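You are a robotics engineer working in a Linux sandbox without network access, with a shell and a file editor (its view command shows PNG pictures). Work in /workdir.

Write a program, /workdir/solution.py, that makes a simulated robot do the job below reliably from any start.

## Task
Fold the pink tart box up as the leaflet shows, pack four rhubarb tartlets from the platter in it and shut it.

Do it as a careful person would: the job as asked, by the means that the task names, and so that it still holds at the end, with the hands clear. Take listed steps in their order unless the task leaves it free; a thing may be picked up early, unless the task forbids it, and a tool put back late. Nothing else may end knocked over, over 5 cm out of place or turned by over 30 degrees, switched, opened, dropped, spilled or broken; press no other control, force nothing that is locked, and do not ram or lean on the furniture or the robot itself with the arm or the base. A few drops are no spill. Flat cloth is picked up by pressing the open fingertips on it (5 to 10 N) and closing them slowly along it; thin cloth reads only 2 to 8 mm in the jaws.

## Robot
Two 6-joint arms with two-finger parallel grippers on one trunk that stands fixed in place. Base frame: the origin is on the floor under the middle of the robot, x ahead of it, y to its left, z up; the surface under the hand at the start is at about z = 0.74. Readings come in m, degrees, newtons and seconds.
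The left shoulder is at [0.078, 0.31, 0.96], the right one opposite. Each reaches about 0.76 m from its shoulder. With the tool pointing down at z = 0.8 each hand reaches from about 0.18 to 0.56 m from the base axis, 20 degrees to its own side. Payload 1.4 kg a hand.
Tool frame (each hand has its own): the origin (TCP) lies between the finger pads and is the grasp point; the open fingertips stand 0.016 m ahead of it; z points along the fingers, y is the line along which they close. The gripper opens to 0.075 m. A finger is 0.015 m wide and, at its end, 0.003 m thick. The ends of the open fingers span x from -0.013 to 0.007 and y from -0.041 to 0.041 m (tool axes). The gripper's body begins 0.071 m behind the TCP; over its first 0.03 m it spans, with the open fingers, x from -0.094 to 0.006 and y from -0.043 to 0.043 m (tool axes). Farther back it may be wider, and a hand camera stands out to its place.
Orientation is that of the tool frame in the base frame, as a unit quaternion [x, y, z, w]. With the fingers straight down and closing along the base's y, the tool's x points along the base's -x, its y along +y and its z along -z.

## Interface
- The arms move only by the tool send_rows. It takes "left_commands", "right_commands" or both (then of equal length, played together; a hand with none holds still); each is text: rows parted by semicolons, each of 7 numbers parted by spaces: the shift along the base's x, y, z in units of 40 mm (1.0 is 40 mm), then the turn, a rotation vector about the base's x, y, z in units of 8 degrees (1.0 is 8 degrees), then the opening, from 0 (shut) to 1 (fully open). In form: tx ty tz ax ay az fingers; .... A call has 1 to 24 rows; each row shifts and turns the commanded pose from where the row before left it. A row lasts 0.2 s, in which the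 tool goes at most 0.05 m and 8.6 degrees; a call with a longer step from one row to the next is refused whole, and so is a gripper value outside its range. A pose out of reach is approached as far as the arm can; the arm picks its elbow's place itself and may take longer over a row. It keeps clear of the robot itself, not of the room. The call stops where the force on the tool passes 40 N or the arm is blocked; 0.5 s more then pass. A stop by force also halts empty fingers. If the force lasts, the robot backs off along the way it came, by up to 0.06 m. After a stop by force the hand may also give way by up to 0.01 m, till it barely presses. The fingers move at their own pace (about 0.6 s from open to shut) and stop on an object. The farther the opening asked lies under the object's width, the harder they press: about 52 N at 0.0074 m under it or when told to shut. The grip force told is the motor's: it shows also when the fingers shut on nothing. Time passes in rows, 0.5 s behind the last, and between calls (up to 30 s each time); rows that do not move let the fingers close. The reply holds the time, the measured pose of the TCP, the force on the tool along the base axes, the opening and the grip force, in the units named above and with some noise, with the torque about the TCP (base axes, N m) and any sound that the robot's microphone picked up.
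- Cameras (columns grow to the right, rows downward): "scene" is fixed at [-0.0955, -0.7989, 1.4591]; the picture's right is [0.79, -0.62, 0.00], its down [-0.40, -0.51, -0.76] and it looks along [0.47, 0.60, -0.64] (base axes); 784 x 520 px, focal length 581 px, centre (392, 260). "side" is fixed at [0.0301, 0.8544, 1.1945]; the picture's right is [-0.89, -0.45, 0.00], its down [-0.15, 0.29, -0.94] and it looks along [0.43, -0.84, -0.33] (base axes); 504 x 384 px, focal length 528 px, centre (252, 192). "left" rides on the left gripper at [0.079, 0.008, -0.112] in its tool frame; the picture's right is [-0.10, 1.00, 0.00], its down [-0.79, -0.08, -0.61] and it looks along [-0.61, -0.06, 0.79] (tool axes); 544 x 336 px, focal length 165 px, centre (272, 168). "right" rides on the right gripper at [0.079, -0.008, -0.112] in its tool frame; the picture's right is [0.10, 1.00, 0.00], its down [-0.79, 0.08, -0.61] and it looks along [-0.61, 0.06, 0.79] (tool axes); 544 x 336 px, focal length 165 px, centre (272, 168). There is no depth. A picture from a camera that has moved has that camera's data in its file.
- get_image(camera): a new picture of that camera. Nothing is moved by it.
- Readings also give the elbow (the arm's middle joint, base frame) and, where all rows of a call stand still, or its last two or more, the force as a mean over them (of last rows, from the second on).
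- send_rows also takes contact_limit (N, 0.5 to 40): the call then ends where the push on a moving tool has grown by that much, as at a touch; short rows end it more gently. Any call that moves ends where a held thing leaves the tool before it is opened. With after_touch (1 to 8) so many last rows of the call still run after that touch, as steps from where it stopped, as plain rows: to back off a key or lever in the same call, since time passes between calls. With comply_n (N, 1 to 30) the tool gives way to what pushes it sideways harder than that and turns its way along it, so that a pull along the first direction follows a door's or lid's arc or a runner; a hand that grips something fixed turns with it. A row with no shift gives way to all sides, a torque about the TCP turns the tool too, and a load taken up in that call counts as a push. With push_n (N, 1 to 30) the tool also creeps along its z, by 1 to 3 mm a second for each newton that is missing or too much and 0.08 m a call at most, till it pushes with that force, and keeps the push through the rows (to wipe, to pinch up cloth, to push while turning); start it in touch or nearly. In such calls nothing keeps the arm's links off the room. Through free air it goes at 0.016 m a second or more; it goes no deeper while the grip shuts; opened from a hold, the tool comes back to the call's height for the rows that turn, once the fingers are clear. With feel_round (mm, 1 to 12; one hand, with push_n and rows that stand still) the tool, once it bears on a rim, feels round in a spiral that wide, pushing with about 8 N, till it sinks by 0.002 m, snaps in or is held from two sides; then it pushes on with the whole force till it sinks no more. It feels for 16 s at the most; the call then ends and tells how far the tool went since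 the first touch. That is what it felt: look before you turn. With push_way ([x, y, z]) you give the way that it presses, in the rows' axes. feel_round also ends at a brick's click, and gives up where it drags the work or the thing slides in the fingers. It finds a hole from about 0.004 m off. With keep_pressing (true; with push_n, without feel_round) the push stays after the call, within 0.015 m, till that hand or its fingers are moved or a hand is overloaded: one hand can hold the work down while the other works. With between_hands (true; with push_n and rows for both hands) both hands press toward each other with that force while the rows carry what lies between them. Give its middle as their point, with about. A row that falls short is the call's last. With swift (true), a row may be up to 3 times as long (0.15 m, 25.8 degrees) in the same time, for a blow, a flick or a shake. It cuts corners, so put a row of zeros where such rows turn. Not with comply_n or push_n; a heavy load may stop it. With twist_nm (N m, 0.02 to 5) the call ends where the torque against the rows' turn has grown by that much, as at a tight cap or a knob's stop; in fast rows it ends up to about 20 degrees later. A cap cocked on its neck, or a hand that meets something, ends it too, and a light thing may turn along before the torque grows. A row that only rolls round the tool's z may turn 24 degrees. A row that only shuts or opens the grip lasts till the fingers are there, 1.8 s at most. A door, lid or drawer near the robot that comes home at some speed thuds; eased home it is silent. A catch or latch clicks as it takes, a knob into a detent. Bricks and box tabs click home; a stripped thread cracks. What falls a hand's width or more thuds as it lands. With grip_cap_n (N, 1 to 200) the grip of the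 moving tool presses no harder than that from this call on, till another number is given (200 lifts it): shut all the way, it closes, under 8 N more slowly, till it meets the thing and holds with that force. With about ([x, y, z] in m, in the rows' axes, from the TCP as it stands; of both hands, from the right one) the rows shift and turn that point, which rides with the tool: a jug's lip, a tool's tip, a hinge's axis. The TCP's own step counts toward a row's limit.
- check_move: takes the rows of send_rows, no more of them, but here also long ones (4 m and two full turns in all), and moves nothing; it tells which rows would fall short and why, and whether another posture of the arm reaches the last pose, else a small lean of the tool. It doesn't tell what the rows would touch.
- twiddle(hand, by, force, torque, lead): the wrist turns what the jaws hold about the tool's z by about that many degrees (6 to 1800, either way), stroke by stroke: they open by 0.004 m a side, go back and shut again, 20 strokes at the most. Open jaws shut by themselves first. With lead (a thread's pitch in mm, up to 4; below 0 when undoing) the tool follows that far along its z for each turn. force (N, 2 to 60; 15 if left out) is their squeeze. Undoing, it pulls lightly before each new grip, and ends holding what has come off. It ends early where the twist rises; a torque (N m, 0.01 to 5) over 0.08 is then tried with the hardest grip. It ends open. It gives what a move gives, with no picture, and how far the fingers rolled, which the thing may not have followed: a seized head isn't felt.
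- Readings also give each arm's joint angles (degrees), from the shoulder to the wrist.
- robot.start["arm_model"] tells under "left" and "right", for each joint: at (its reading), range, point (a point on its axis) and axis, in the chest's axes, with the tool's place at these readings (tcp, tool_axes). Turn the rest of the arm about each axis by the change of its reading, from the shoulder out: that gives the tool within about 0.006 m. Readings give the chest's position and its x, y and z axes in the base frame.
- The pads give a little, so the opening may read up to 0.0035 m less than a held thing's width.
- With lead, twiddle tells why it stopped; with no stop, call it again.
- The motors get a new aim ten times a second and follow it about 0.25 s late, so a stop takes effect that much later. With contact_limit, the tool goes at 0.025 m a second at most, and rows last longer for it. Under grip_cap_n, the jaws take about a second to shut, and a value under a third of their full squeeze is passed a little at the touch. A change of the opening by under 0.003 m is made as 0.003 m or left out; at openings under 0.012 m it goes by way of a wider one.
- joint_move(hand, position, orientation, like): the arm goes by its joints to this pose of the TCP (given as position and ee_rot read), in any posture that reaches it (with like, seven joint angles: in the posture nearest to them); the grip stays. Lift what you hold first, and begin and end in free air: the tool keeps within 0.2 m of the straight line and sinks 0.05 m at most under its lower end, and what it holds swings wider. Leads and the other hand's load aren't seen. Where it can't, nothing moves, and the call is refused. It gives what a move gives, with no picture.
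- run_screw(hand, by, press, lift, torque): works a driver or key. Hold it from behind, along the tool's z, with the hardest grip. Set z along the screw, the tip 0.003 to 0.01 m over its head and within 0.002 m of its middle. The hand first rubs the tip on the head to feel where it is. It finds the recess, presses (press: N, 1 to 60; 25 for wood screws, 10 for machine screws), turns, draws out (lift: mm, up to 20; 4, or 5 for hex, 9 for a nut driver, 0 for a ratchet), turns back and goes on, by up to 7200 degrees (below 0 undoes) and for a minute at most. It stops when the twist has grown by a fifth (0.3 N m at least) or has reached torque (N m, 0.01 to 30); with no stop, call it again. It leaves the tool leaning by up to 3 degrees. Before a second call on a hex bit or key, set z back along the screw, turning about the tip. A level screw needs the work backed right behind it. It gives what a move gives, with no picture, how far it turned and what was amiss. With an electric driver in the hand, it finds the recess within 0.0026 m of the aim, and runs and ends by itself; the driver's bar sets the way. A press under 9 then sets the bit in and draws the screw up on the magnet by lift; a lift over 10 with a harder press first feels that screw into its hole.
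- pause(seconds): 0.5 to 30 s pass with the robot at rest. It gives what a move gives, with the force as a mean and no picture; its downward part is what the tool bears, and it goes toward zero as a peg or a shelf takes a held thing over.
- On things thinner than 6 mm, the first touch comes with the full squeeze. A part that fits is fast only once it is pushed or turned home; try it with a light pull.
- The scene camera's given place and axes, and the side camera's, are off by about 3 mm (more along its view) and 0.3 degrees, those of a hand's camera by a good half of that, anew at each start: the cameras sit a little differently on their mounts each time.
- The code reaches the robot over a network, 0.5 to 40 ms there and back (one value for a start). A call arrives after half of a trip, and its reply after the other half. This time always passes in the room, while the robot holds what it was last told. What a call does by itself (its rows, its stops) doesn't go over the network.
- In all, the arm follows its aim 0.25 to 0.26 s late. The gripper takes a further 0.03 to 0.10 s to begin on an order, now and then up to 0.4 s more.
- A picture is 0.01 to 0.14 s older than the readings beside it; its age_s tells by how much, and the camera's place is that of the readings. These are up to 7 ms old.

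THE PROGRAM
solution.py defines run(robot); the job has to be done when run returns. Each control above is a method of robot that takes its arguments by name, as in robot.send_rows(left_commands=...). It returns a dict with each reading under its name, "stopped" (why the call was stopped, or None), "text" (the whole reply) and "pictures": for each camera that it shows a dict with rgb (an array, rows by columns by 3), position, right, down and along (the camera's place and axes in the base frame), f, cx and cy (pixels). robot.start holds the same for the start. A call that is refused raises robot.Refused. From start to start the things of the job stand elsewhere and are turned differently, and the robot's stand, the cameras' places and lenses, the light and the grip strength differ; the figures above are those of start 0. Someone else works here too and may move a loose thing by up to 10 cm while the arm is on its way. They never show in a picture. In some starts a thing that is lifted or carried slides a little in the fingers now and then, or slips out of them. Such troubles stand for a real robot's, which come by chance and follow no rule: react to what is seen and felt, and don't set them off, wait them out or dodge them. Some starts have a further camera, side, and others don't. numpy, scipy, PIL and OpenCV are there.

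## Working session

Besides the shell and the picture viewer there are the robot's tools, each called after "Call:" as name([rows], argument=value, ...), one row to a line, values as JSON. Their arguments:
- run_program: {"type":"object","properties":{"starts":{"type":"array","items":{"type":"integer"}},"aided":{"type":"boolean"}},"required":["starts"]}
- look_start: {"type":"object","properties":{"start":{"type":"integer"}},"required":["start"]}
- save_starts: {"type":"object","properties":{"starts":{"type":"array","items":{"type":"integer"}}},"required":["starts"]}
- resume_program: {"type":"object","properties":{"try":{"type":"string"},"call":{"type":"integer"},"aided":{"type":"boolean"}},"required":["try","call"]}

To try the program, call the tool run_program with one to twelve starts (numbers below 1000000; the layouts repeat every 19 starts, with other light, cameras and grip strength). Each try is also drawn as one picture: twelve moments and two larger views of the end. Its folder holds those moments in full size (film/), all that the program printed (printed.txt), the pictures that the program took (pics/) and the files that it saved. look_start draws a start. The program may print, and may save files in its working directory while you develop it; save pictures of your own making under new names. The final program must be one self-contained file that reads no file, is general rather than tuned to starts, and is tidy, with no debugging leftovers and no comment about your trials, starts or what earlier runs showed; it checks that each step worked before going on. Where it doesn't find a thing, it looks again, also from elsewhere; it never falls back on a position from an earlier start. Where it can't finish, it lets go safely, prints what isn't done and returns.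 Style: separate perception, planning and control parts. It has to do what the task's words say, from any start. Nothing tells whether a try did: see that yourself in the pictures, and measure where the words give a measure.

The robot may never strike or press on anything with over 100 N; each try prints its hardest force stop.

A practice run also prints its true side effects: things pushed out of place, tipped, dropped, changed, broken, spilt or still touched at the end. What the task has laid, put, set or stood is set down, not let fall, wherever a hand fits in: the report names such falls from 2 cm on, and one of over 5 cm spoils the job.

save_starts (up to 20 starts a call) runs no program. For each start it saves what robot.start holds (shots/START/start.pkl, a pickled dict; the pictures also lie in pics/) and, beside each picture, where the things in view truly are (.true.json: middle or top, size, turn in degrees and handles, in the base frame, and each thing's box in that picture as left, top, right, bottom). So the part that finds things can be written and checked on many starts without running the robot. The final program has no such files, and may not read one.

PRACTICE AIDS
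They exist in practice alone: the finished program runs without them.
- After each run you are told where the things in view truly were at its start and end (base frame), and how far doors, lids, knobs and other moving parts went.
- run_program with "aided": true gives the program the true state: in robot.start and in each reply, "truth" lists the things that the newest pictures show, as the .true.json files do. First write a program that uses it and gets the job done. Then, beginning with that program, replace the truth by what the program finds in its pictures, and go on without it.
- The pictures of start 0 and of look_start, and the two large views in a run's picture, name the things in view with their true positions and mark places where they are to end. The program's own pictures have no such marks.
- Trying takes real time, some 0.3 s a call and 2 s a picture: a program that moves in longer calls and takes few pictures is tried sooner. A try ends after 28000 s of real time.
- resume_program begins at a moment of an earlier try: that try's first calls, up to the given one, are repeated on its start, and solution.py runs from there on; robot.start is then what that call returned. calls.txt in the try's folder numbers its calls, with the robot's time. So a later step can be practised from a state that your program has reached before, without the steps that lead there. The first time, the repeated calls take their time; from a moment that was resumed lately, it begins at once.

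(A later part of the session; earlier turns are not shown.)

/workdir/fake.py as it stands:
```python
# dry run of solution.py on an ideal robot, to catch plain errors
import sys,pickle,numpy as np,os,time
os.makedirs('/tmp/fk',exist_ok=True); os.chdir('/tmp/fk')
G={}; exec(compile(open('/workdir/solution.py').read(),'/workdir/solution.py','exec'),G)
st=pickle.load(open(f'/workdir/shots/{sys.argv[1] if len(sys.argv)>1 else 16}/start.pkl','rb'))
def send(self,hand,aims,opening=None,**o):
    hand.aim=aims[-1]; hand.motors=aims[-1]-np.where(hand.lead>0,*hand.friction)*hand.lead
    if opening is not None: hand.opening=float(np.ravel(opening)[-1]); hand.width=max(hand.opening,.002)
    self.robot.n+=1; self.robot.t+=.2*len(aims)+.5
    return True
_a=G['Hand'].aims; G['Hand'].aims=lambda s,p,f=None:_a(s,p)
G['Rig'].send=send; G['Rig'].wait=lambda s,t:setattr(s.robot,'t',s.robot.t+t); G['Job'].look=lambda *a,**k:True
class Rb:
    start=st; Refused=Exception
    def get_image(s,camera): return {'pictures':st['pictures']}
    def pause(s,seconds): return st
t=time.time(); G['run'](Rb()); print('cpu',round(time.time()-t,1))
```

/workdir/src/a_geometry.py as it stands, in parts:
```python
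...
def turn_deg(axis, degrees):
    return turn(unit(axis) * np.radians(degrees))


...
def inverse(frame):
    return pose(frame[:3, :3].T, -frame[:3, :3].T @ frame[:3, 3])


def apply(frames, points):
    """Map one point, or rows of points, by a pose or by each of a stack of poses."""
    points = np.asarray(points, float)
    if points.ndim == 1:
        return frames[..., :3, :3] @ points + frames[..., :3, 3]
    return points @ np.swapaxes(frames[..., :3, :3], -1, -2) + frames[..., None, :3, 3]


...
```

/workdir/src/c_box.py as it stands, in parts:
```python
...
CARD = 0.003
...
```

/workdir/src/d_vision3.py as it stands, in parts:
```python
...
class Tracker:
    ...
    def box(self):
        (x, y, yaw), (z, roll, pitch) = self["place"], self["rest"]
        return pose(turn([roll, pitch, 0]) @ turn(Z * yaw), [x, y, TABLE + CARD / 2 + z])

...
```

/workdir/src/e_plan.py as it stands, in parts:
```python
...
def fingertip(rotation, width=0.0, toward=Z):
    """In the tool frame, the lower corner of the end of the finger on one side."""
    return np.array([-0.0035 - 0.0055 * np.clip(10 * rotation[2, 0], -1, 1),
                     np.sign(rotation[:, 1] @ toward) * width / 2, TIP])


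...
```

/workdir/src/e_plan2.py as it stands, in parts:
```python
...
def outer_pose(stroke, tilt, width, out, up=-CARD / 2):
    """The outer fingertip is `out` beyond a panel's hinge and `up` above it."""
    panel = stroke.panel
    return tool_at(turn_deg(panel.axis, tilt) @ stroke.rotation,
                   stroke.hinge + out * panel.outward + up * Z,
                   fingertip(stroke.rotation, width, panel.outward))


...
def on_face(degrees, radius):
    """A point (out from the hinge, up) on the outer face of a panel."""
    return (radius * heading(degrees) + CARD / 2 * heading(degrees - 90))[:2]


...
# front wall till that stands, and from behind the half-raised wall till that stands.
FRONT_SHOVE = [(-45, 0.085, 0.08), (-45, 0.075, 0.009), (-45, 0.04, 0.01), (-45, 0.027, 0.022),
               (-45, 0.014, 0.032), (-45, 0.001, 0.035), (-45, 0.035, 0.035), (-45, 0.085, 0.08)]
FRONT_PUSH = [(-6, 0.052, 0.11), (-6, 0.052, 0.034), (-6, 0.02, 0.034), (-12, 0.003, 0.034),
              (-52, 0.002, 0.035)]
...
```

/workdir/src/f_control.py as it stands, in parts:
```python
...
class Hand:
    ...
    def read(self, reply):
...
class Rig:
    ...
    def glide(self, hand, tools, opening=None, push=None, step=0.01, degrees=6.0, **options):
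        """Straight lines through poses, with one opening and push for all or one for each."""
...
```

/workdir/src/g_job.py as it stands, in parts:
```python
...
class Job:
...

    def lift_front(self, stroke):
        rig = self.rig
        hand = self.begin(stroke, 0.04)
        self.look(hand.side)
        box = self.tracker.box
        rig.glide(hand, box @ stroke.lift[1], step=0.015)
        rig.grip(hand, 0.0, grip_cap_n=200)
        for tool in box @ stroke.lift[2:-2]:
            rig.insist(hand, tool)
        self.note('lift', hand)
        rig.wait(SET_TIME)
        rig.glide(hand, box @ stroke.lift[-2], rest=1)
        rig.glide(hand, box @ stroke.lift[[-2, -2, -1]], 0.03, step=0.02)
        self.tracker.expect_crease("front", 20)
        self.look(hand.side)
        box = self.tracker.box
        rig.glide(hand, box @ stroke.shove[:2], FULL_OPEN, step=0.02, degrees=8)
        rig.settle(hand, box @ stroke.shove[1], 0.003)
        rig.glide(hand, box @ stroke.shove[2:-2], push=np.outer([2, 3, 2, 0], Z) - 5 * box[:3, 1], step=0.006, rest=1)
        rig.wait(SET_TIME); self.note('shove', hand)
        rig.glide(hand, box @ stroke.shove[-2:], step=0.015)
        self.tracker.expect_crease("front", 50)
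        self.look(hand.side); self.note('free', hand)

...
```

```bash
cd /workdir && cat src/d_vision.py src/d_vision2.py src/d_vision3.py; cat vp.py; cat mk.sh
```

```text
# =====================================================================================
# Perception
# =====================================================================================

TABLE = 0.74


class Picture:
    """An image with its pinhole camera; `frame` is the camera's pose in the base frame."""

    def __init__(self, data):
        self.rgb = np.asarray(data["rgb"])
        axes = np.array([data["right"], data["down"], data["along"]], float).T
        self.frame = pose(Rotation.from_matrix(axes).as_matrix(), data["position"])
        self.focal = data["f"]
        self.centre = np.array([data["cx"], data["cy"]], float)
        smooth = cv2.GaussianBlur(self.rgb.astype(np.float32), (0, 0), 0.7)
        red, green, blue = np.moveaxis(smooth, -1, 0)
        self.grey = smooth.mean(-1)
        self.magenta = 0.42 * red + 0.58 * blue - green
        self.pink = self.magenta / (self.grey + 25)

    def project(self, points, frame=None):
        local = apply(inverse(self.frame if frame is None else frame), points)
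        return self.centre + self.focal * local[..., :2] / np.maximum(local[..., 2:], 1e-3)

    def rays(self, pixels, frame=None):
        local = (np.asarray(pixels) - self.centre) / self.focal
        local = np.concatenate([local, np.ones_like(local[..., :1])], -1)
        return local @ (self.frame if frame is None else frame)[:3, :3].T

    def shows(self, pixels, border=2):
        height, width = self.grey.shape
        return ((pixels >= border) & (pixels <= (width - 1 - border, height - 1 - border))).all(-1)


def sample(image, pixels):
    pixels = np.asarray(pixels, np.float32)
    grid = pixels if pixels.ndim == 3 else pixels[None]
    values = cv2.remap(image, grid, None, cv2.INTER_LINEAR, borderMode=cv2.BORDER_REPLICATE)
    return values if pixels.ndim == 3 else values[0]


def cast(frames, origin, rays):
    """Index of the first panel on each ray (-1 for none) and its depth."""
    depth, hit = np.full(len(rays), np.inf), np.full(len(rays), -1)
    for index, name in enumerate(NAMES):
        start, way = apply(inverse(frames[name]), origin), rays @ frames[name][:3, :3]
        t = (np.sign(start[2]) * CARD / 2 - start[2]) / (way[:, 2] + 1e-12)
        found = (t > 0) & (t < depth) & (PANELS[name].outside_by(start + t[:, None] * way) < 0)
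        depth[found], hit[found] = t[found], index
    return hit, depth


def rim_samples(spacing=0.005):
    """Points along the outline of each panel with their outward normals (flat blank)."""
    result = {}
    for name, panel in PANELS.items():
        points, normals = [], []
        for corner, edge, normal in zip(panel.outline, panel.edges, panel.normals):
            count = max(1, int(np.linalg.norm(edge) / spacing))
            points += [corner + edge * (i + 0.5) / count for i in range(count)]
            normals += [normal] * count
        points, normals = np.array(points), np.array(normals)
        beyond = points + 0.0003 * normals
        crease = np.any([p.outside_by(beyond) < 0 for p in PANELS.values()], 0)
        result[name] = points, normals, crease
    return result


RIMS = rim_samples()
CARRIES = np.array([[crease in lineage(name) for crease in NAMES] for name in NAMES])


class Edges:
    """The edges of the box that a camera (pose in the box frame) should see."""

    def __init__(self, picture, camera, angles):
        self.picture, self.camera = picture, camera
        self.frames = panel_frames(angles)
        eye = camera[:3, 3]
        parts = []
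        for index, name in enumerate(NAMES):
            frame = self.frames[name]
            points, normals, crease = RIMS[name]
            face = np.sign(apply(inverse(frame), eye)[2])
            points = apply(frame, points + face * CARD / 2 * Z)
            parts.append((points, normals @ frame[:3, :3].T, np.cross(Z, normals) @ frame[:3, :3].T,
                          crease, np.full(len(points), index)))
        points, outward, along, crease, panel = map(np.concatenate, zip(*parts))
        pixels = picture.project(points, camera)
        across = unit((picture.project(points + 1e-4 * along, camera) - pixels)[:, ::-1] * (1, -1))
        spread = ((picture.project(points + 1e-3 * outward, camera) - pixels) * across).sum(1)
        across *= np.sign(spread)[:, None]
        depth = (points - eye) @ camera[:3, 2]
        inside, _ = cast(self.frames, eye, picture.rays(pixels - 1.5 * across, camera))
        close, close_depth = cast(self.frames, eye, picture.rays(pixels + 1.5 * across, camera))
        beyond, _ = cast(self.frames, eye, picture.rays(pixels + 5 * across, camera))
        seen = picture.shows(pixels, 4) & (depth > 0.03) & (inside == panel)
        seen &= close_depth > depth - 0.004
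        self.points, self.pixels, self.across = points[seen], pixels[seen], across[seen]
        self.panel, self.crease, self.outward = panel[seen], crease[seen], outward[seen]
        self.outline = ((close < 0) & (beyond < 0))[seen]

    def match(self, reach):
        """How many pixels outward each edge is seen, and whether it is seen at all."""
        steps = np.arange(-reach - 3, reach + 3.01, 0.5)
        line = self.pixels[:, None] + steps[:, None] * self.across[:, None]
        pink = sample(self.picture.pink, line)
        drop = pink[:, 4:-8] - pink[:, 8:-4]
        fits = (pink[:, :-12] > 0.1) & (pink[:, :-12] < 0.32) & (pink[:, 12:] < -0.02)
        fits &= self.picture.shows(line[:, 6:-6])
        score = drop * fits * (1 - 0.5 * (steps[6:-6] / reach) ** 2)
        best = np.clip(score.argmax(1), 1, drop.shape[1] - 2)
        rows = np.arange(len(best))
        a, b, c = (drop[rows, best + k] for k in (-1, 0, 1))
        fine = np.clip(0.5 * (a - c) / np.minimum(a - 2 * b + c, -1e-6), -1, 1)
        return steps[6:-6][best] + 0.5 * fine, (score[rows, best] > 0.04) & self.outline

    def slopes(self):
        """Pixels outward for a twist of the box (m, rad) and for each crease (rad)."""
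        rotation = self.camera[:3, :3]
        local = (self.points - self.camera[:3, 3]) @ rotation
        gradient = np.c_[self.across, -(self.across * local[:, :2]).sum(1) / local[:, 2]]
        gradient = (gradient * self.picture.focal / local[:, 2:]) @ rotation.T
        twist = np.c_[gradient, np.cross(self.points, gradient)]
        screws = []
        for name in NAMES:
            axis = self.frames[name][:3, :3] @ PANELS[name].axis
            screws.append(np.r_[np.cross(apply(self.frames[name], PANELS[name].pivot), axis), axis])
        return twist, twist @ np.array(screws).T * CARRIES[self.panel]


SIDES = ("left", "right")


def camera_mount(side):
    """Nominal pose of a hand camera in its tool frame."""
    s = 1 if side == "left" else -1
    axes = [[-0.0974 * s, 0.9953, 0], [-0.787, -0.077 * s, -0.6121], [-0.6092, -0.0597 * s, 0.7908]]
    return pose(Rotation.from_matrix(np.array(axes).T).as_matrix(), [0.079, 0.0077 * s, -0.112])


def twist_map(axes, centre):
    """Twists about the origin for shifts along, and turns about, `axes` at `centre`."""
    return np.block([[axes, np.cross(centre, axes.T).T], [np.zeros((3, 3)), axes]])


class Tracker:
    """A Kalman filter over the box (place, creases) and the errors of arms and cameras."""
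    PASSING = np.radians([0.1, 0.1, 0.1, 0.15, 0.15, 0.15])
    RESTING = np.array([0.0003, 0.002, 0.002])

    def __init__(self, arms):
        self.arms = arms
        rad = np.radians
        blocks = {"place": (0, [0.1, 0.1, 0.5]), "rest": (0, self.RESTING),
                  "creases": (0, np.full(len(NAMES), 1e-3))}
        for side in SIDES:
            blocks[side, "foot"] = 0, [0.02, 0.006, 0.008, *rad([0.7, 0.9, 0.2])]
            blocks[side, "zero"] = 0, rad([0.5, 0.9, 0.9, 3.5, 1.5, 2.5])
            blocks[side, "play"] = -rad([0.17, 0.11, 0.05, 0.1, 0.09, 0.02]), rad([0.04] * 6)
            blocks[side, "sag"] = rad([0, 0.06, 0.04, 0.5, 0.7, 0]), rad([0.03] * 3 + [0.25] * 3)
            blocks[side, "passing"] = 0, self.PASSING
            blocks[side, "mount"] = 0, [0.0013] * 3 + [0.0025] * 3
        for camera in ("scene", "side"):
            blocks[camera, "mount"] = 0, [0.003, 0.003, 0.006] + [0.005] * 3
        self.at, mean, spread = {}, [], []
        for key, (value, sigma) in blocks.items():
            self.at[key] = np.arange(len(mean), len(mean) + len(sigma))
            mean += list(np.broadcast_to(value, len(sigma)))
            spread += list(sigma)
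        self.state, self.covariance = np.array(mean, float), np.diag(np.square(spread))
        for side in SIDES:
            self.bound_tool_error(side)

    def bound_tool_error(self, side):
        """Whatever the joints' errors, the tool is read to within a centimetre or so."""
        tool, slope = self.tool(side, np.radians([0, 25, 100, 55, 90, 0]), np.zeros(6))
        slope = (twist_map(np.eye(3), -tool[:3, 3]) @ slope)[:3]
        cross = self.covariance @ slope.T
        self.covariance -= cross @ np.linalg.solve(slope @ cross + 0.008 ** 2 * np.eye(3), cross.T)

    def __getitem__(self, key):
        return self.state[self.at[key]]

    @property
    def box(self):
        (x, y, yaw), (z, roll, pitch) = self["place"], self["rest"]
        return pose(turn([roll, pitch, 0]) @ turn(Z * yaw), [x, y, TABLE + CARD / 2 + z])

    @property
    def angles(self):
        return dict(zip(NAMES, np.degrees(self["creases"])))

    def reset(self, index, value, sigma):
        self.state[index] = value
        self.covariance[index, :] = self.covariance[:, index] = 0
        self.covariance[index, index] = np.square(sigma)

    def expect_box(self, place=None, shift=0.003):
        """The box may have moved by about `shift`, from where it was or from `place`."""
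        index = self.at["place"]
        if place is not None:
            self.state[index] = place
        self.covariance[index, index] += np.square([shift, shift, 8 * shift])
        self.reset(self.at["rest"], 0, self.RESTING)

    def expect_crease(self, name, degrees=None, sigma=10):
        degrees = self.angles[name] if degrees is None else degrees
        self.reset(self.at["creases"][NAMES.index(name)], np.radians(degrees), np.radians(sigma))

    def crease_sigma(self, name):
        index = self.at["creases"][NAMES.index(name)]
        return np.degrees(np.sqrt(self.covariance[index, index]))

    def arm_moved(self, side, change):
        """What a picture told about an arm's passing error fades as the arm moves."""
        index = self.at[side, "passing"]
        keep = np.exp(-np.abs(change).max() / np.radians(25))
        self.state[index] *= keep
        self.covariance[index, :] *= keep
        self.covariance[:, index] *= keep
        self.covariance[index, index] += (1 - keep ** 2) * self.PASSING ** 2

    def joint_error(self, side, q, direction):
        """True joint angles less the motors' readings."""
        return (self[side, "zero"] + self[side, "passing"] + self[side, "play"] * direction
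                + self[side, "sag"] * self.arms[side].weight_torques(q))

    def arm(self, side):
        """An arm as it truly stands."""
        foot, arm = self[side, "foot"], self.arms[side]
        centre = arm.points[0]
        motion = pose(turn(foot[3:]), centre + foot[:3]) @ pose(None, -centre)
        return arm.displaced(motion, self[side, "zero"])

    def tool(self, side, q, direction):
        """A tool's true pose for motor readings, and its twist for each entry of the state."""
        arm, slope = self.arm(side), np.zeros((6, len(self.state)))
        tool, jac = arm.jacobian(q + self.joint_error(side, q, direction))
        jac = twist_map(np.eye(3), tool[:3, 3]) @ jac
        slope[:, self.at[side, "foot"]] = twist_map(np.eye(3), arm.points[0])
        slope[:, self.at[side, "zero"]] = slope[:, self.at[side, "passing"]] = jac
        slope[:, self.at[side, "play"]] = jac * direction
        slope[:, self.at[side, "sag"]] = jac * arm.weight_torques(q)
        return tool, slope

    def camera(self, picture):
        """A picture's true camera pose, and its twist for each entry of the state."""
        name, frame, slope = picture.name, picture.frame, np.zeros((6, len(self.state)))
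        if name in SIDES:
            tool, slope = self.tool(name, *picture.joints[name])
            frame = tool @ camera_mount(name)
        mount = self[name, "mount"]
        frame = frame @ pose(turn(mount[3:]), mount[:3])
        slope[:, self.at[name, "mount"]] = twist_map(frame[:3, :3], frame[:3, 3])
        return frame, slope

    def view(self, picture):
        """The camera in the box frame, and the box's apparent twist for each entry."""
        frame, slope = self.camera(picture)
        box = self.box
        own = twist_map(np.eye(3), box[:3, 3])
        slope = -slope
        slope[:, self.at["place"]], slope[:, self.at["rest"]] = own[:, [0, 1, 5]], own[:, 2:5]
        back = inverse(box)
        return back @ frame, twist_map(back[:3, :3], back[:3, 3]) @ slope

    def update(self, pictures, reaches=(16, 10, 6, 4, 3, 2), start=None):
        """Fit the model's edges to the pictures. Returns the share of edges that fit."""
        prior, information = self.state.copy(), np.linalg.inv(self.covariance)
        if start is not None:
            self.state = start.copy()
        for reach in reaches:
            slopes, offsets, expected = [], [], 0
            for picture in pictures:
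                camera, slope = self.view(picture)
                edges = Edges(picture, camera, self.angles)
                if len(edges.pixels) == 0:
                    continue
                offset, found = edges.match(reach)
                twist, creases = edges.slopes()
                slope = twist @ slope
                slope[:, self.at["creases"]] = creases
                slopes.append(slope[found])
                offsets.append(offset[found])
                expected += edges.outline.sum()
            if not slopes:
                self.state = prior
                return 0.0
            slope, offset = np.vstack(slopes), np.concatenate(offsets)
            step = np.zeros(len(prior))
            for scale in (2, 3, 4, 4):
                weight = 1 / (1 + ((offset - slope @ step) * scale / reach) ** 2) / (0.7 * reach)
                normal = information + (slope.T * weight) @ slope
                step = np.linalg.solve(
                    normal, (slope.T * weight) @ offset + information @ (prior - self.state))
            self.state = self.state + step
        self.covariance = np.linalg.inv(normal)
        return (np.abs(offset - slope @ step) < 1).sum() / max(expected, 1)


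import sys,glob,re
from PIL import Image
d=sorted(glob.glob(f'/workdir/runs/{int(sys.argv[1].split("_")[0]):03d}_start'+(sys.argv[1].split("_")[1] if '_' in sys.argv[1] else '*')))[0]
fs=sorted(glob.glob(d+'/p0*.pk'))
if len(sys.argv)>2:
    want=set()
    for a in sys.argv[2:]:
        a=a.split('-'); want|=set(range(int(a[0]),int(a[-1])+1))
    fs=[f for f in fs if int(re.search(r'p(\d+)_',f.split('/')[-1]).group(1)) in want]
import pickle,numpy as np,cv2
ims=[]
for f in fs:
    name,dd=pickle.load(open(f,'rb'))[:2]; im=dd['rgb']
    if name in('left','right'): im=im[::-1,::-1]
    im=(255*(im/255)**0.75).astype('u1')
    sc=min(600/im.shape[1],380/im.shape[0]); im=cv2.resize(im,None,fx=sc,fy=sc,interpolation=cv2.INTER_CUBIC)
    cv2.putText(im,f.split('/')[-1][1:-3],(5,18),0,.6,(255,255,0),2); ims.append(im)
cols=3 if len(ims)!=4 else 2; cols=min(cols,len(ims)); W=np.zeros((380*((len(ims)+cols-1)//cols),600*cols,3),'u1')
for k,i in enumerate(ims): W[k//cols*380:k//cols*380+i.shape[0],k%cols*600:k%cols*600+i.shape[1]]=i
Image.fromarray(W).save('/workdir/v/a.png')
#!/bin/sh
cd /workdir; cat src/*.py exp/dev.py exp/$1.py > solution.py; python3 -m py_compile solution.py
```

```bash
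cd /workdir && ls runs/058_start16/*.pk | head -30; python3 vp.py 58 285-295; python3 - <<'E'
import pickle,glob
for f in sorted(glob.glob('/workdir/runs/058_start16/p0*.pk'))[:8]:
    d=pickle.load(open(f,'rb')); print(f[-16:],d[4])
for f in sorted(glob.glob('/workdir/runs/048_start16/p02[789]*.pk')):
    d=pickle.load(open(f,'rb')); print(f[-16:],d[4])
E
grep -n "lift\|shove" runs/0{48,49,5?}_start16/printed.txt | head -30
```

```text
runs/058_start16/p0272_right.pk
runs/058_start16/p0277_left.pk
runs/058_start16/p0287_left.pk
runs/058_start16/p0294_left.pk
runs/058_start16/p0297_right.pk
runs/058_start16/p0300_left.pk
runs/058_start16/p0304_right.pk
runs/058_start16/p0310_left.pk
runs/058_start16/p0312_left.pk
runs/058_start16/p0317_left.pk
runs/058_start16/p0319_left.pk
runs/058_start16/p0321_left.pk
runs/058_start16/p0323_left.pk
runs/058_start16/p0325_left.pk
runs/058_start16/p0327_left.pk
runs/058_start16/p0329_left.pk
runs/058_start16/p0331_left.pk
runs/058_start16/p0333_left.pk
runs/058_start16/p0335_left.pk
runs/058_start16/p0338_right.pk
6/p0272_right.pk ([0.398, -0.159, 0.742, 15.0, 0], {'near back ear': 81.8, 'far back ear': 81.4, 'inner': 63.1, 'near': 78.7, 'far': 76.9, 'far front ear': 81.9, 'back': -0.0, 'top': 1.5, 'front': 0.0, 'near front ear': 80.9})
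16/p0277_left.pk ([0.398, -0.159, 0.741, 15.0, 0], {'inner': 63.0, 'top': 1.5, 'back': 0.0, 'near back ear': 81.8, 'far back ear': 81.4, 'near': 78.7, 'far': 76.9, 'front': 0.0, 'near front ear': 80.9, 'far front ear': 81.9})
16/p0287_left.pk ([0.398, -0.159, 0.741, 15.0, 0], {'inner': 60.1, 'top': 2.2, 'back': 0.0, 'near back ear': 81.8, 'far back ear': 81.4, 'near': 78.7, 'far': 76.9, 'front': 18.8, 'near front ear': 80.9, 'far front ear': 81.9})
16/p0294_left.pk ([0.4, -0.167, 0.741, 16.0, 0], {'inner': 63.2, 'back': 0.0, 'near back ear': 81.7, 'near': 78.7, 'far back ear': 81.3, 'far': 76.9, 'top': 2.7, 'front': 19.9, 'far front ear': 81.9, 'near front ear': 80.8})
6/p0297_right.pk ([0.4, -0.167, 0.742, 16.0, 0], {'inner': 63.2, 'top': 2.7, 'near back ear': 81.7, 'far back ear': 81.3, 'near': 78.7, 'far': 76.9, 'front': 19.9, 'back': -0.0, 'near front ear': 80.8, 'far front ear': 81.9})
16/p0300_left.pk ([0.4, -0.167, 0.742, 16.0, 0], {'near front ear': 80.8, 'inner': 63.2, 'front': 19.9, 'near': 78.7, 'top': 2.7, 'far front ear': 81.9, 'near back ear': 81.7, 'far': 76.9, 'near wing': 91.2, 'back': -0.0})
6/p0304_right.pk ([0.406, -0.167, 0.742, 16.0, 0], {'near front ear': 81.1, 'near': 90.0, 'near back ear': 81.7, 'far back ear': 81.2, 'front': 15.1, 'back': -0.4, 'top': 2.6, 'inner': 63.0, 'far front ear': 81.8, 'far': 76.7})
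16/p0310_left.pk ([0.406, -0.167, 0.742, 16.0, 0], {'back': 0.2, 'near back ear': 81.4, 'far back ear': 80.1, 'near front ear': 81.5, 'inner': 63.0, 'near': 90.8, 'front': 10.4, 'top': 2.6, 'far': 89.3, 'lid': -0.0})
16/p0270_left.pk ([0.398, -0.159, 0.742, 15.0, 0], {'near front ear': 80.9, 'inner': 63.1, 'far front ear': 81.9, 'near': 78.7, 'top': 1.5, 'front': 0.0, 'near back ear': 81.8, 'far': 76.9, 'far back ear': 81.4, 'back': -0.0})
6/p0272_right.pk ([0.398, -0.159, 0.742, 15.0, 0], {'near back ear': 81.8, 'far back ear': 81.4, 'inner': 63.1, 'near': 78.7, 'far front ear': 81.9, 'back': -0.0, 'far': 76.9, 'top': 1.5, 'front': 0.0, 'near front ear': 80.9})
16/p0277_left.pk ([0.398, -0.159, 0.741, 15.0, 0], {'inner': 63.0, 'back': 0.0, 'near back ear': 81.8, 'far back ear': 81.4, 'top': 1.5, 'near': 78.7, 'far': 76.9, 'front': 0.0, 'near front ear': 80.9, 'far front ear': 81.9})
16/p0287_left.pk ([0.398, -0.159, 0.741, 15.0, 0], {'inner': 60.3, 'back': 0.0, 'near back ear': 81.8, 'far back ear': 81.4, 'top': 2.2, 'near': 78.7, 'far': 76.9, 'front': 18.8, 'near front ear': 80.9, 'far front ear': 81.9})
16/p0292_left.pk ([0.398, -0.159, 0.741, 15.0, 0], {'inner': 60.3, 'top': 2.2, 'front': 19.8, 'near front ear': 80.9, 'far front ear': 81.9, 'back': 0.0, 'near back ear': 81.8, 'far back ear': 81.4, 'near': 78.7, 'far': 76.9})
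16/p0295_left.pk ([0.398, -0.159, 0.741, 15.0, 0], {'inner': 60.3, 'top': 2.2, 'front': 35.5, 'near front ear': 80.9, 'far front ear': 81.9, 'back': 0.0, 'near back ear': 81.8, 'far back ear': 81.4, 'near': 78.7, 'far': 76.9})
16/p0297_left.pk ([0.398, -0.159, 0.742, 15.0, 0], {'inner': 60.3, 'top': 2.2, 'front': 43.2, 'near front ear': 80.9, 'far front ear': 81.9, 'back': 0.1, 'near back ear': 81.8, 'far back ear': 81.4, 'near': 78.7, 'far': 76.9})
runs/048_start16/printed.txt:32:L0.3 281 lift -1,149,37 t-5.1 w2.0 F-2,2,-2 g59 b0,3,0 in=69 fr=12
runs/048_start16/printed.txt:33:282 lift -1,139,54 t2.2 w2.0 F-3,3,-4 g59 b0,3,0 in=56 fr=32
runs/048_start16/printed.txt:34:283 lift -2,132,62 t4.6 w2.0 F-3,5,-4 g59 b0,3,0 in=50 fr=42
runs/048_start16/printed.txt:36:CHECKPOINT lifted call 287 t 543.9
runs/048_start16/printed.txt:38:292 shove 0,108,34 t-44.6 w75.1 F-1,3,0 g0 b1,1,0
runs/048_start16/printed.txt:39:295 shove -2,96,43 t-43.7 w75.1 F-1,2,-3 g0 b1,1,0 fr=36
runs/048_start16/printed.txt:41:297 shove -2,92,47 t-44.8 w75.1 F-1,0,-2 g0 b1,1,0 fr=43
runs/048_start16/printed.txt:42:300 shove -1,70,65 t-52.5 w75.1 F-1,4,0 g0 b1,-7,0 fr=74 NF=85 FF=85 N=77
runs/049_start16/printed.txt:5:292 shove 0,108,34 t-44.7 w75.1 F-3,2,1 g0 b1,1,0
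runs/049_start16/printed.txt:8:295 shove -1,96,42 t-43.6 w75.1 F-1,2,-2 g0 b1,1,0 fr=34
runs/049_start16/printed.txt:31:298 shove -1,89,52 t-45.9 w75.1 F0,2,-2 g0 b1,1,0 fr=50
runs/049_start16/printed.txt:33:300 shove -2,72,67 t-51.9 w75.1 F0,4,-1 g0 b1,0,0 fr=82 NF=87 FF=87 N=77
runs/050_start16/printed.txt:1:292 shove 0,108,35 t-44.5 w75.1 F-2,3,1 g0 b1,1,0 fr=20
runs/050_start16/printed.txt:2:295 shove -1,97,42 t-43.6 w75.1 F0,2,-3 g0 b1,1,0 fr=34
runs/050_start16/printed.txt:6:302 shove -2,92,47 t-44.9 w75.1 F0,1,-2 g0 b1,1,0 fr=43
runs/050_start16/printed.txt:7:305 shove -2,74,62 t-51.5 w75.1 F-1,2,-1 g0 b1,1,0 fr=79 NF=86 FF=86 N=77
runs/053_start16/printed.txt:34:L0.3 327 lift -2,148,39 t-4.6 w2.0 F-3,2,-2 g59 b0,2,0 in=68 top=4 fr=14
runs/053_start16/printed.txt:35:329 lift -2,139,54 t2.8 w2.0 F-5,3,-3 g59 b0,2,0 in=60 fr=29
runs/053_start16/printed.txt:36:330 lift -1,132,63 t4.7 w2.0 F-5,3,-3 g59 b0,2,0 in=51 fr=41
runs/053_start16/printed.txt:38:CHECKPOINT lifted call 334 t 619.9
runs/053_start16/printed.txt:39:338 shove 7,74,61 t-51.0 w74.8 F0,3,1 g2 b0,2,0 fr=79 FF=86 NF=88 N=82 F=76
runs/053_start16/printed.txt:40:CHECKPOINT shoved call 338 t 627.4
runs/057_start16/printed.txt:6:L0.3 288 lift -1,148,41 t-4.7 w2.0 F-3,4,-1 g59 b2,1,1 tilt3 in=77 fr=2 bk=3
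runs/057_start16/printed.txt:7:290 lift -1,142,54 t3.4 w2.0 F-4,6,0 g59 b2,0,1 tilt6 in=80 top=5 bk=6
runs/057_start16/printed.txt:8:292 lift 0,139,62 t6.3 w2.0 F-4,8,-1 g59 b2,0,1 tilt7 fr=4 bk=7
runs/057_start16/printed.txt:10:CHECKPOINT lifted call 296 t 562.5
runs/057_start16/printed.txt:11:300 shove 2,59,80 t-55.2 w74.5 F-1,-1,2 g0 b-1,-5,2 bk=0 FB=86 NB=86 in=65
runs/057_start16/printed.txt:12:CHECKPOINT shoved call 300 t 570.0
runs/058_start16/printed.txt:2:L0.2 283 lift -2,132,62 t4.5 w2.0 F-3,3,-3 g59 b0,2,0 in=50 fr=42
runs/058_start16/printed.txt:3:L0.2 292 shove 9,103,38 t-37.0 w75.1 F-4,17,5 g0 b-1,-7,1 in=102 top=8 fr=10
```

View /workdir/v/a.png

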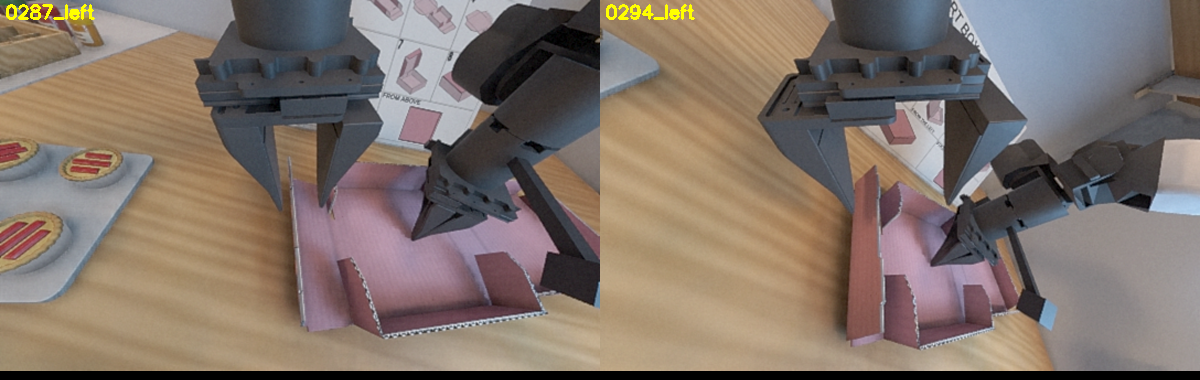

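```bash
cd /workdir && python3 - <<'E'
import re
p='src/e_plan2.py'; s=open(p).read()
s=s.replace("(-45, 0.075, 0.009), (-45, 0.04, 0.01), (-45, 0.027, 0.022),","(-45, 0.075, 0.004), (-45, 0.036, 0.0), (-45, 0.027, 0.022),")
open(p,'w').write(s)
p='src/g_job.py'; s=open(p).read()
s=s.replace("""        rig.glide(hand, box @ stroke.shove[2:-2], push=np.outer([2, 3, 2, 0], Z) - 5 * box[:3, 1], step=0.006, rest=1)
""","""        rig.glide(hand, box @ stroke.shove[2], push=-Z - box[:3, 1], step=0.008); self.note('under', hand)
        rig.glide(hand, box @ stroke.shove[3:-2], push=np.outer([2, 2, 0], Z) - 5 * box[:3, 1], step=0.006, rest=1)
""")
open(p,'w').write(s)
E
./mk.sh e24; python3 fake.py | tail -3
```

```text
320 free -2,85,96 t0.3 w40.0 F1,-1,-2 g0 b
CHECKPOINT rolled call 322 t 78.50000000000001
cpu 1.2
```

Call:
resume_program(try="runs/048_start16", call=270, aided=true)

```text
start 16: the program ran to its end; ended at 616 s after 71 calls; force stops 0; side effects: none; picture: runs/059_start16/film.png
truly, at the start (base frame, m): pink tart box middle [0.365, -0.046, 0.741], turned -169.0 degrees; rhubarb tartlet middle [0.386, 0.232, 0.76], turned -79.0 degrees; pink tart box inside top [0.365, -0.047, 0.743], turned -169.0 degrees; rhubarb tartlet middle [0.37, 0.319, 0.76], turned -42.0 degrees; rhubarb tartlet middle [0.294, 0.215, 0.76], turned -5.0 degrees; rhubarb tartlet middle [0.278, 0.302, 0.76], turned 32.0 degrees; pink tart box right front ear middle [0.233, 0.049, 0.741], turned to -0.0 degrees (shut 90.0, open 0.0); pink tart box front wall middle [0.343, 0.069, 0.741], turned to -0.0 degrees (shut 90.0, open 0.0); pink tart box wall top middle [0.338, 0.097, 0.741], turned to -0.0 degrees (shut 90.0, open 0.0); pink tart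 box inner wall middle [0.333, 0.124, 0.741], turned to 0.0 degrees (shut 90.0, open 0.0); pink tart box right side middle [0.255, -0.066, 0.741], turned to 0.0 degrees (shut 90.0, open 0.0); platter middle [0.332, 0.267, 0.744], turned 101.0 degrees; pink tart box left front ear middle [0.453, 0.09, 0.741], turned to -0.0 degrees (shut 90.0, open 0.0); pink tart box left side middle [0.474, -0.025, 0.741], turned to 0.0 degrees (shut 90.0, open 0.0); pink tart box right back ear middle [0.276, -0.18, 0.741], turned to 0.0 degrees (shut 90.0, open 0.0); pink tart box back wall middle [0.386, -0.161, 0.741], turned to -0.0 degrees (shut 90.0, open 0.0)
truly, at the end (base frame, m): pink tart box middle [0.399, -0.149, 0.742], turned -163.0 degrees; rhubarb tartlet middle [0.386, 0.232, 0.76], turned -79.0 degrees; pink tart box inside top [0.4, -0.151, 0.743], turned -163.0 degrees; rhubarb tartlet middle [0.37, 0.319, 0.76], turned -42.0 degrees; rhubarb tartlet middle [0.294, 0.215, 0.76], turned -5.0 degrees; rhubarb tartlet middle [0.278, 0.302, 0.76], turned 32.0 degrees; pink tart box inner wall middle [0.356, -0.006, 0.789], turned to 50.2 degrees (shut 90.0, open 0.0); pink tart box right front ear middle [0.312, -0.078, 0.772], turned to 80.9 degrees (shut 90.0, open 0.0); pink tart box left front ear middle [0.434, -0.041, 0.772], turned to 78.9 degrees (shut 90.0, open 0.0); pink tart box front wall middle [0.366, -0.04, 0.752], turned to 24.6 degrees (shut 90.0, open 0.0); pink tart box wall top middle [0.359, -0.015, 0.764], turned to 0.0 degrees (shut 90.0, open 0.0); pink tart box left back ear middle [0.491, -0.224, 0.772], turned to 70.9 degrees (shut 90.0, open 0.0); pink tart box right back ear middle [0.364, -0.264, 0.771], turned to 65.5 degrees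 (shut 90.0, open 0.0); pink tart box back wall middle [0.433, -0.261, 0.742], turned to -0.0 degrees (shut 90.0, open 0.0); pink tart box right side middle [0.312, -0.175, 0.766], turned to 78.8 degrees (shut 90.0, open 0.0); pink tart box left side middle [0.487, -0.123, 0.766], turned to 77.2 degrees (shut 90.0, open 0.0)
truly, parts that move: pink tart box right front ear turns from 90 (shut) to 0 (open) degrees: -0 at the start, -0 to 87.8 on the way, 80.9 at the end; pink tart box front wall turns from 90 (shut) to 0 (open) degrees: -0 at the start, -0 to 63.2 on the way, 24.6 at the end; pink tart box wall top turns from 90 (shut) to 0 (open) degrees: -0 at the start, -0 to 3.9 on the way, 0 at the end; pink tart box inner wall turns from 90 (shut) to 0 (open) degrees: 0 at the start, 0 to 69.7 on the way, 50.2 at the end; pink tart box right side turns from 90 (shut) to 0 (open) degrees: 0 at the start, 0 to 92 on the way, 78.8 at the end; pink tart box left front ear turns from 90 (shut) to 0 (open) degrees: -0 at the start, -0 to 84.9 on the way, 78.9 at the end; pink tart box left side turns from 90 (shut) to 0 (open) degrees: 0 at the start, 0 to 91 on the way, 77.2 at the end; pink tart box right back ear turns from 90 (shut) to 0 (open) degrees: 0 at the start, 0 to 81.8 on the way, 65.5 at the end
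L0.6 275 held 2,-28,1 t0.1 w0.0 F0,0,21 g45 b-1,-1,0 in=63
L0.2 283 lift -2,131,63 t4.9 w2.0 F-3,3,-3 g59 b0,2,0 in=49 fr=44
L0.2 291 under 2,100,27 t-45.3 w75.1 F-1,3,2 g0 b1,0,0 fr=19 in=60
293 shove 3,76,49 t-42.5 w75.1 F-3,7,2 g0 b1,0,0 fr=63
L0.3 295 free 0,150,106 t-45.4 w75.1 F1,-1,-1 g0 b0,3,0 fr=33
L0.5 CHECKPOINT lifted call 298 t 561.8
L0.3 303 held -84,44,36 t-0.7 w2.0 F-1,2,1 g59 b3,1,1 NF=86 N=90 fr=30
L0.4 310 on ears 3,-94,43 t-0.7 w75.1 F2,1,2 g0 b0,-1,0 F=88
311 squared 1,-94,42 t-0.4 w74.8 F0,-1,15 g0 b1,0,0 fr=25
L0.3 313 free -88,90,89 t-0.8 w29.9 F2,-3,0 g0 b1,2,0
L0.2 317 pushed 4,38,39 t-15.9 w74.5 F4,-4,-1 g0 b0,2,0 FB=78 NB=79 FF=84 fr=21 F=90 top=1 in=56
318 tilted -1,65,59 t-52.4 w74.5 F0,-1,0 g0 b0,2,0 fr=15 in=49
CHECKPOINT shoved call 318 t 598.2
320 roll -1,68,55 t-50.5 w56.0 F-1,1,1 g0 b0,2,0 fr=17
322 roll 3,58,55 t-36.7 w49.0 F-2,2,1 g0 b0,2,0
324 roll 3,56,40 t-22.6 w38.9 F-3,3,0 g0 b0,2,0 FB=76 NB=77 fr=19 NF=88
326 roll 5,53,33 t-13.7 w27.8 F-4,4,0 g0 b0,2,0
328 roll 5,60,28 t-10.8 w14.8 F-2,3,1 g0 b0,2,0
330 shut 4,60,28 t-10.9 w0.0 F-2,2,0 g46 b0,2,0 fr=21
CHECKPOINT shut call 330 t 607.1
332 rock 0,84,7 t-5.6 w0.0 F0,-3,7 g45 b0,2,0 fr=18 N=92
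334 rock -1,85,5 t-9.8 w0.0 F2,-5,9 g45 b0,2,0
336 rock 0,83,1 t-0.5 w0.0 F-3,0,4 g45 b0,2,0 FB=75
L0.3 338 free 0,67,95 t-0.7 w40.0 F-1,-1,0 g0 b-2,0,0 NB=65 FB=71 FF=78 fr=20
L0.4 CHECKPOINT rolled call 341 t 615.5
```

```bash
cd /workdir && python3 - <<'E'
import re
p='src/e_plan2.py'; s=open(p).read()
a=s.index("FRONT_SHOVE = "); b=s.index("FRONT_PUSH = ")
s=s[:a]+"""FRONT_SHOVE = [(-45, 0.085, 0.08), (-45, 0.075, 0.004), (-45, 0.039, 0.0), (-45, 0.034, 0.02),
               (-45, 0.0, 0.04), (-45, 0.04, 0.04), (-45, 0.085, 0.08)]
"""+s[b:]
open(p,'w').write(s)
p='src/g_job.py'; s=open(p).read()
s=s.replace("""push=-Z - box[:3, 1], step=0.008); self.note('under', hand)
        rig.glide(hand, box @ stroke.shove[3:-2], push=np.outer([2, 2, 0], Z) - 5 * box[:3, 1], step=0.006, rest=1)
""","""push=-Z, step=0.008); self.note('under', hand)
        rig.glide(hand, box @ stroke.shove[3], push=2.5 * Z, step=0.008); self.note('up', hand)
        self.swing(hand, stroke, -45, 0.04, 45, 90, 4)
""")
s=s.replace("""    def lift_front(self, stroke):""",'''    def swing(self, hand, stroke, tilt, radius, start, end, force):
        """Push a panel round its hinge with the outer fingertip, harder if it lags."""
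        rig, box, panel = self.rig, self.tracker.box, stroke.panel
        angles = np.linspace(start, end, 2 + int((end - start) / 8))
        for _ in range(3):
            tools = [box @ outer_pose(stroke, tilt, hand.width, *on_face(a, radius)) for a in angles]
            pushes = [force * box[:3, :3] @ turn_deg(panel.axis, a) @ Z for a in angles]
            rig.glide(hand, tools, push=pushes, rest=1)
            tip = apply(inverse(box) @ hand.pose, fingertip(stroke.rotation, hand.width, panel.outward)) - panel.pivot
            reached = np.degrees(np.arctan2(tip[2], tip @ panel.outward - CARD / 2))
            self.note('swung', hand, round(reached), force)
            if reached > end - 6:
                break
            angles, force = [end] * 2, force + 2

    def lift_front(self, stroke):''')
open(p,'w').write(s)
E
./mk.sh e24; python3 fake.py | tail -3
```

```text
321 free -2,85,96 t0.3 w40.0 F1,-1,-2 g0 b
CHECKPOINT rolled call 323 t 79.00000000000001
cpu 1.3
```

Call:
resume_program(try="runs/048_start16", call=270, aided=true)

```text
start 16: the program ran to its end; ended at 613 s after 70 calls; force stops 0; side effects: pie box roll is still touched; pie box inner is still touched; picture: runs/060_start16/film.png
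truly, at the start (base frame, m): pink tart box middle [0.365, -0.046, 0.741], turned -169.0 degrees; rhubarb tartlet middle [0.386, 0.232, 0.76], turned -79.0 degrees; pink tart box inside top [0.365, -0.047, 0.743], turned -169.0 degrees; rhubarb tartlet middle [0.37, 0.319, 0.76], turned -42.0 degrees; rhubarb tartlet middle [0.294, 0.215, 0.76], turned -5.0 degrees; rhubarb tartlet middle [0.278, 0.302, 0.76], turned 32.0 degrees; pink tart box right front ear middle [0.233, 0.049, 0.741], turned to -0.0 degrees (shut 90.0, open 0.0); pink tart box front wall middle [0.343, 0.069, 0.741], turned to -0.0 degrees (shut 90.0, open 0.0); pink tart box wall top middle [0.338, 0.097, 0.741], turned to -0.0 degrees (shut 90.0, open 0.0); pink tart box inner wall middle [0.333, 0.124, 0.741], turned to 0.0 degrees (shut 90.0, open 0.0); pink tart box right side middle [0.255, -0.066, 0.741], turned to 0.0 degrees (shut 90.0, open 0.0); platter middle [0.332, 0.267, 0.744], turned 101.0 degrees; pink tart box left front ear middle [0.453, 0.09, 0.741], turned to -0.0 degrees (shut 90.0, open 0.0); pink tart box left side middle [0.474, -0.025, 0.741], turned to 0.0 degrees (shut 90.0, open 0.0); pink tart box right back ear middle [0.276, -0.18, 0.741], turned to 0.0 degrees (shut 90.0, open 0.0); pink tart box back wall middle [0.386, -0.161, 0.741], turned to -0.0 degrees (shut 90.0, open 0.0)
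truly, at the end (base frame, m): pink tart box middle [0.398, -0.156, 0.782], turned -164.0 degrees; rhubarb tartlet middle [0.386, 0.232, 0.76], turned -79.0 degrees; pink tart box inside top [0.399, -0.158, 0.783], turned -164.0 degrees; rhubarb tartlet middle [0.37, 0.319, 0.76], turned -42.0 degrees; rhubarb tartlet middle [0.294, 0.215, 0.76], turned -5.0 degrees; rhubarb tartlet middle [0.278, 0.302, 0.76], turned 32.0 degrees; pink tart box front wall middle [0.372, -0.066, 0.837], turned to 53.4 degrees (shut 90.0, open 0.0); pink tart box inner wall middle [0.377, -0.082, 0.866], turned to 105.8 degrees (shut 90.0, open 0.0); pink tart box wall top middle [0.37, -0.058, 0.864], turned to 5.4 degrees (shut 90.0, open 0.0); pink tart box right front ear middle [0.318, -0.099, 0.84], turned to 83.0 degrees (shut 90.0, open 0.0); pink tart box left front ear middle [0.436, -0.066, 0.84], turned to 85.0 degrees (shut 90.0, open 0.0); pink tart box left back ear middle [0.486, -0.234, 0.776], turned to 74.7 degrees (shut 90.0, open 0.0); pink tart box right back ear middle [0.365, -0.269, 0.776], turned to 75.3 degrees (shut 90.0, open 0.0); pink tart box back wall middle [0.429, -0.263, 0.748], turned to 14.1 degrees (shut 90.0, open 0.0); pink tart box right side middle [0.314, -0.189, 0.806], turned to 82.5 degrees (shut 90.0, open 0.0); pink tart box left side middle [0.487, -0.139, 0.805], turned to 81.8 degrees (shut 90.0, open 0.0)
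truly, parts that move: pink tart box right front ear turns from 90 (shut) to 0 (open) degrees: -0 at the start, -0 to 89.4 on the way, 83 at the end; pink tart box front wall turns from 90 (shut) to 0 (open) degrees: -0 at the start, -0 to 85.6 on the way, 53.4 at the end; pink tart box wall top turns from 90 (shut) to 0 (open) degrees: -0 at the start, -1.9 to 6.3 on the way, 5.4 at the end; pink tart box inner wall turns from 90 (shut) to 0 (open) degrees: 0 at the start, 0 to 114.8 on the way, 105.8 at the end; pink tart box right side turns from 90 (shut) to 0 (open) degrees: 0 at the start, 0 to 92 on the way, 82.5 at the end; pink tart box left front ear turns from 90 (shut) to 0 (open) degrees: -0 at the start, -0 to 127.6 on the way, 85 at the end; pink tart box left side turns from 90 (shut) to 0 (open) degrees: 0 at the start, 0 to 92.1 on the way, 81.8 at the end; pink tart box right back ear turns from 90 (shut) to 0 (open) degrees: 0 at the start, 0 to 81.8 on the way, 75.3 at the end
L0.6 275 held 2,-29,1 t0.1 w0.0 F0,-1,22 g45 b-1,-1,0 in=63
L0.2 283 lift -1,132,62 t4.5 w2.0 F-2,4,-4 g59 b0,1,0 in=50 fr=41
L0.2 290 under 7,118,24 t-42.6 w75.1 F-3,10,10 g0 b-1,1,0 in=60 fr=18
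291 up 1,99,44 t-45.0 w75.1 F0,1,-3 g0 b-1,1,0 fr=32
292 swung 0,68,64 t-44.9 w75.1 F-3,6,1 g0 b-1,1,0 fr=85 NF=88 FF=88 N=77 88 4
293 shove 0,67,64 t-44.9 w75.1 F-3,4,0 g0 b-1,1,0
L0.3 295 free 3,150,105 t-45.3 w75.1 F2,-1,-1 g0 b0,3,0 fr=46 NF=81 FF=82
L0.5 CHECKPOINT lifted call 298 t 561.0
L0.3 303 held -86,44,36 t-1.0 w2.0 F0,2,1 g59 b2,1,0 NF=88 N=91 fr=43
L0.4 307 on ears 1,-94,43 t-0.4 w75.1 F1,0,2 g0 b0,0,0 FB=80 F=90
308 squared -1,-94,42 t-0.1 w74.5 F3,0,16 g0 b0,0,0
L0.3 310 free -85,89,88 t-0.9 w29.9 F1,-2,-1 g0 b1,2,0 FB=78 NB=80
L0.3 314 pushed 3,60,32 t-11.1 w74.8 F3,-1,0 g2 b2,2,0 fr=79 NF=89 FB=76 NB=78 FF=89
315 tilted -2,79,44 t-49.2 w74.8 F0,1,0 g2 b2,2,0 fr=59
CHECKPOINT shoved call 315 t 594.5
   ! 316 stopped row 3 (left hand): the held thing left the tool; the command
319 roll -3,82,41 t-47.2 w54.2 F-2,5,0 g2 b1,-2,1 tilt2 in=82 fr=49 bk=2 FB=78 NB=80
321 roll -2,77,41 t-32.3 w49.6 F-3,4,0 g3 b0,-3,1 tilt3 in=88 fr=56
323 roll -1,75,31 t-18.6 w45.8 F-4,4,0 g56 b0,-3,0 tilt2 in=101 fr=66 top=-2
325 roll -1,71,27 t-9.9 w45.8 F-5,5,0 g56 b1,-3,0 fr=74
327 roll -1,72,25 t-8.7 w45.8 F-4,4,0 g56 b1,-3,0
329 shut -1,72,25 t-8.6 w45.8 F-3,4,1 g56 b1,-3,0
CHECKPOINT shut call 329 t 604.6
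331 rock -3,89,12 t-4.8 w45.8 F0,-1,9 g56 b0,-3,0 fr=59 in=114 top=6 bk=0 F=92
333 rock -3,93,9 t-9.0 w45.8 F2,-3,9 g55 b0,-3,0 fr=54
335 rock 0,87,12 t0.0 w45.8 F-3,3,11 g55 b1,-3,0 fr=66 in=112 FF=128
L0.2 337 free -1,91,89 t-0.4 w45.8 F0,-2,-2 g56 b-1,10,-1 tilt23 fr=46 in=109 NF=86 bk=23 FF=83 N=89
L0.1 CHECKPOINT rolled call 340 t 612.7
```

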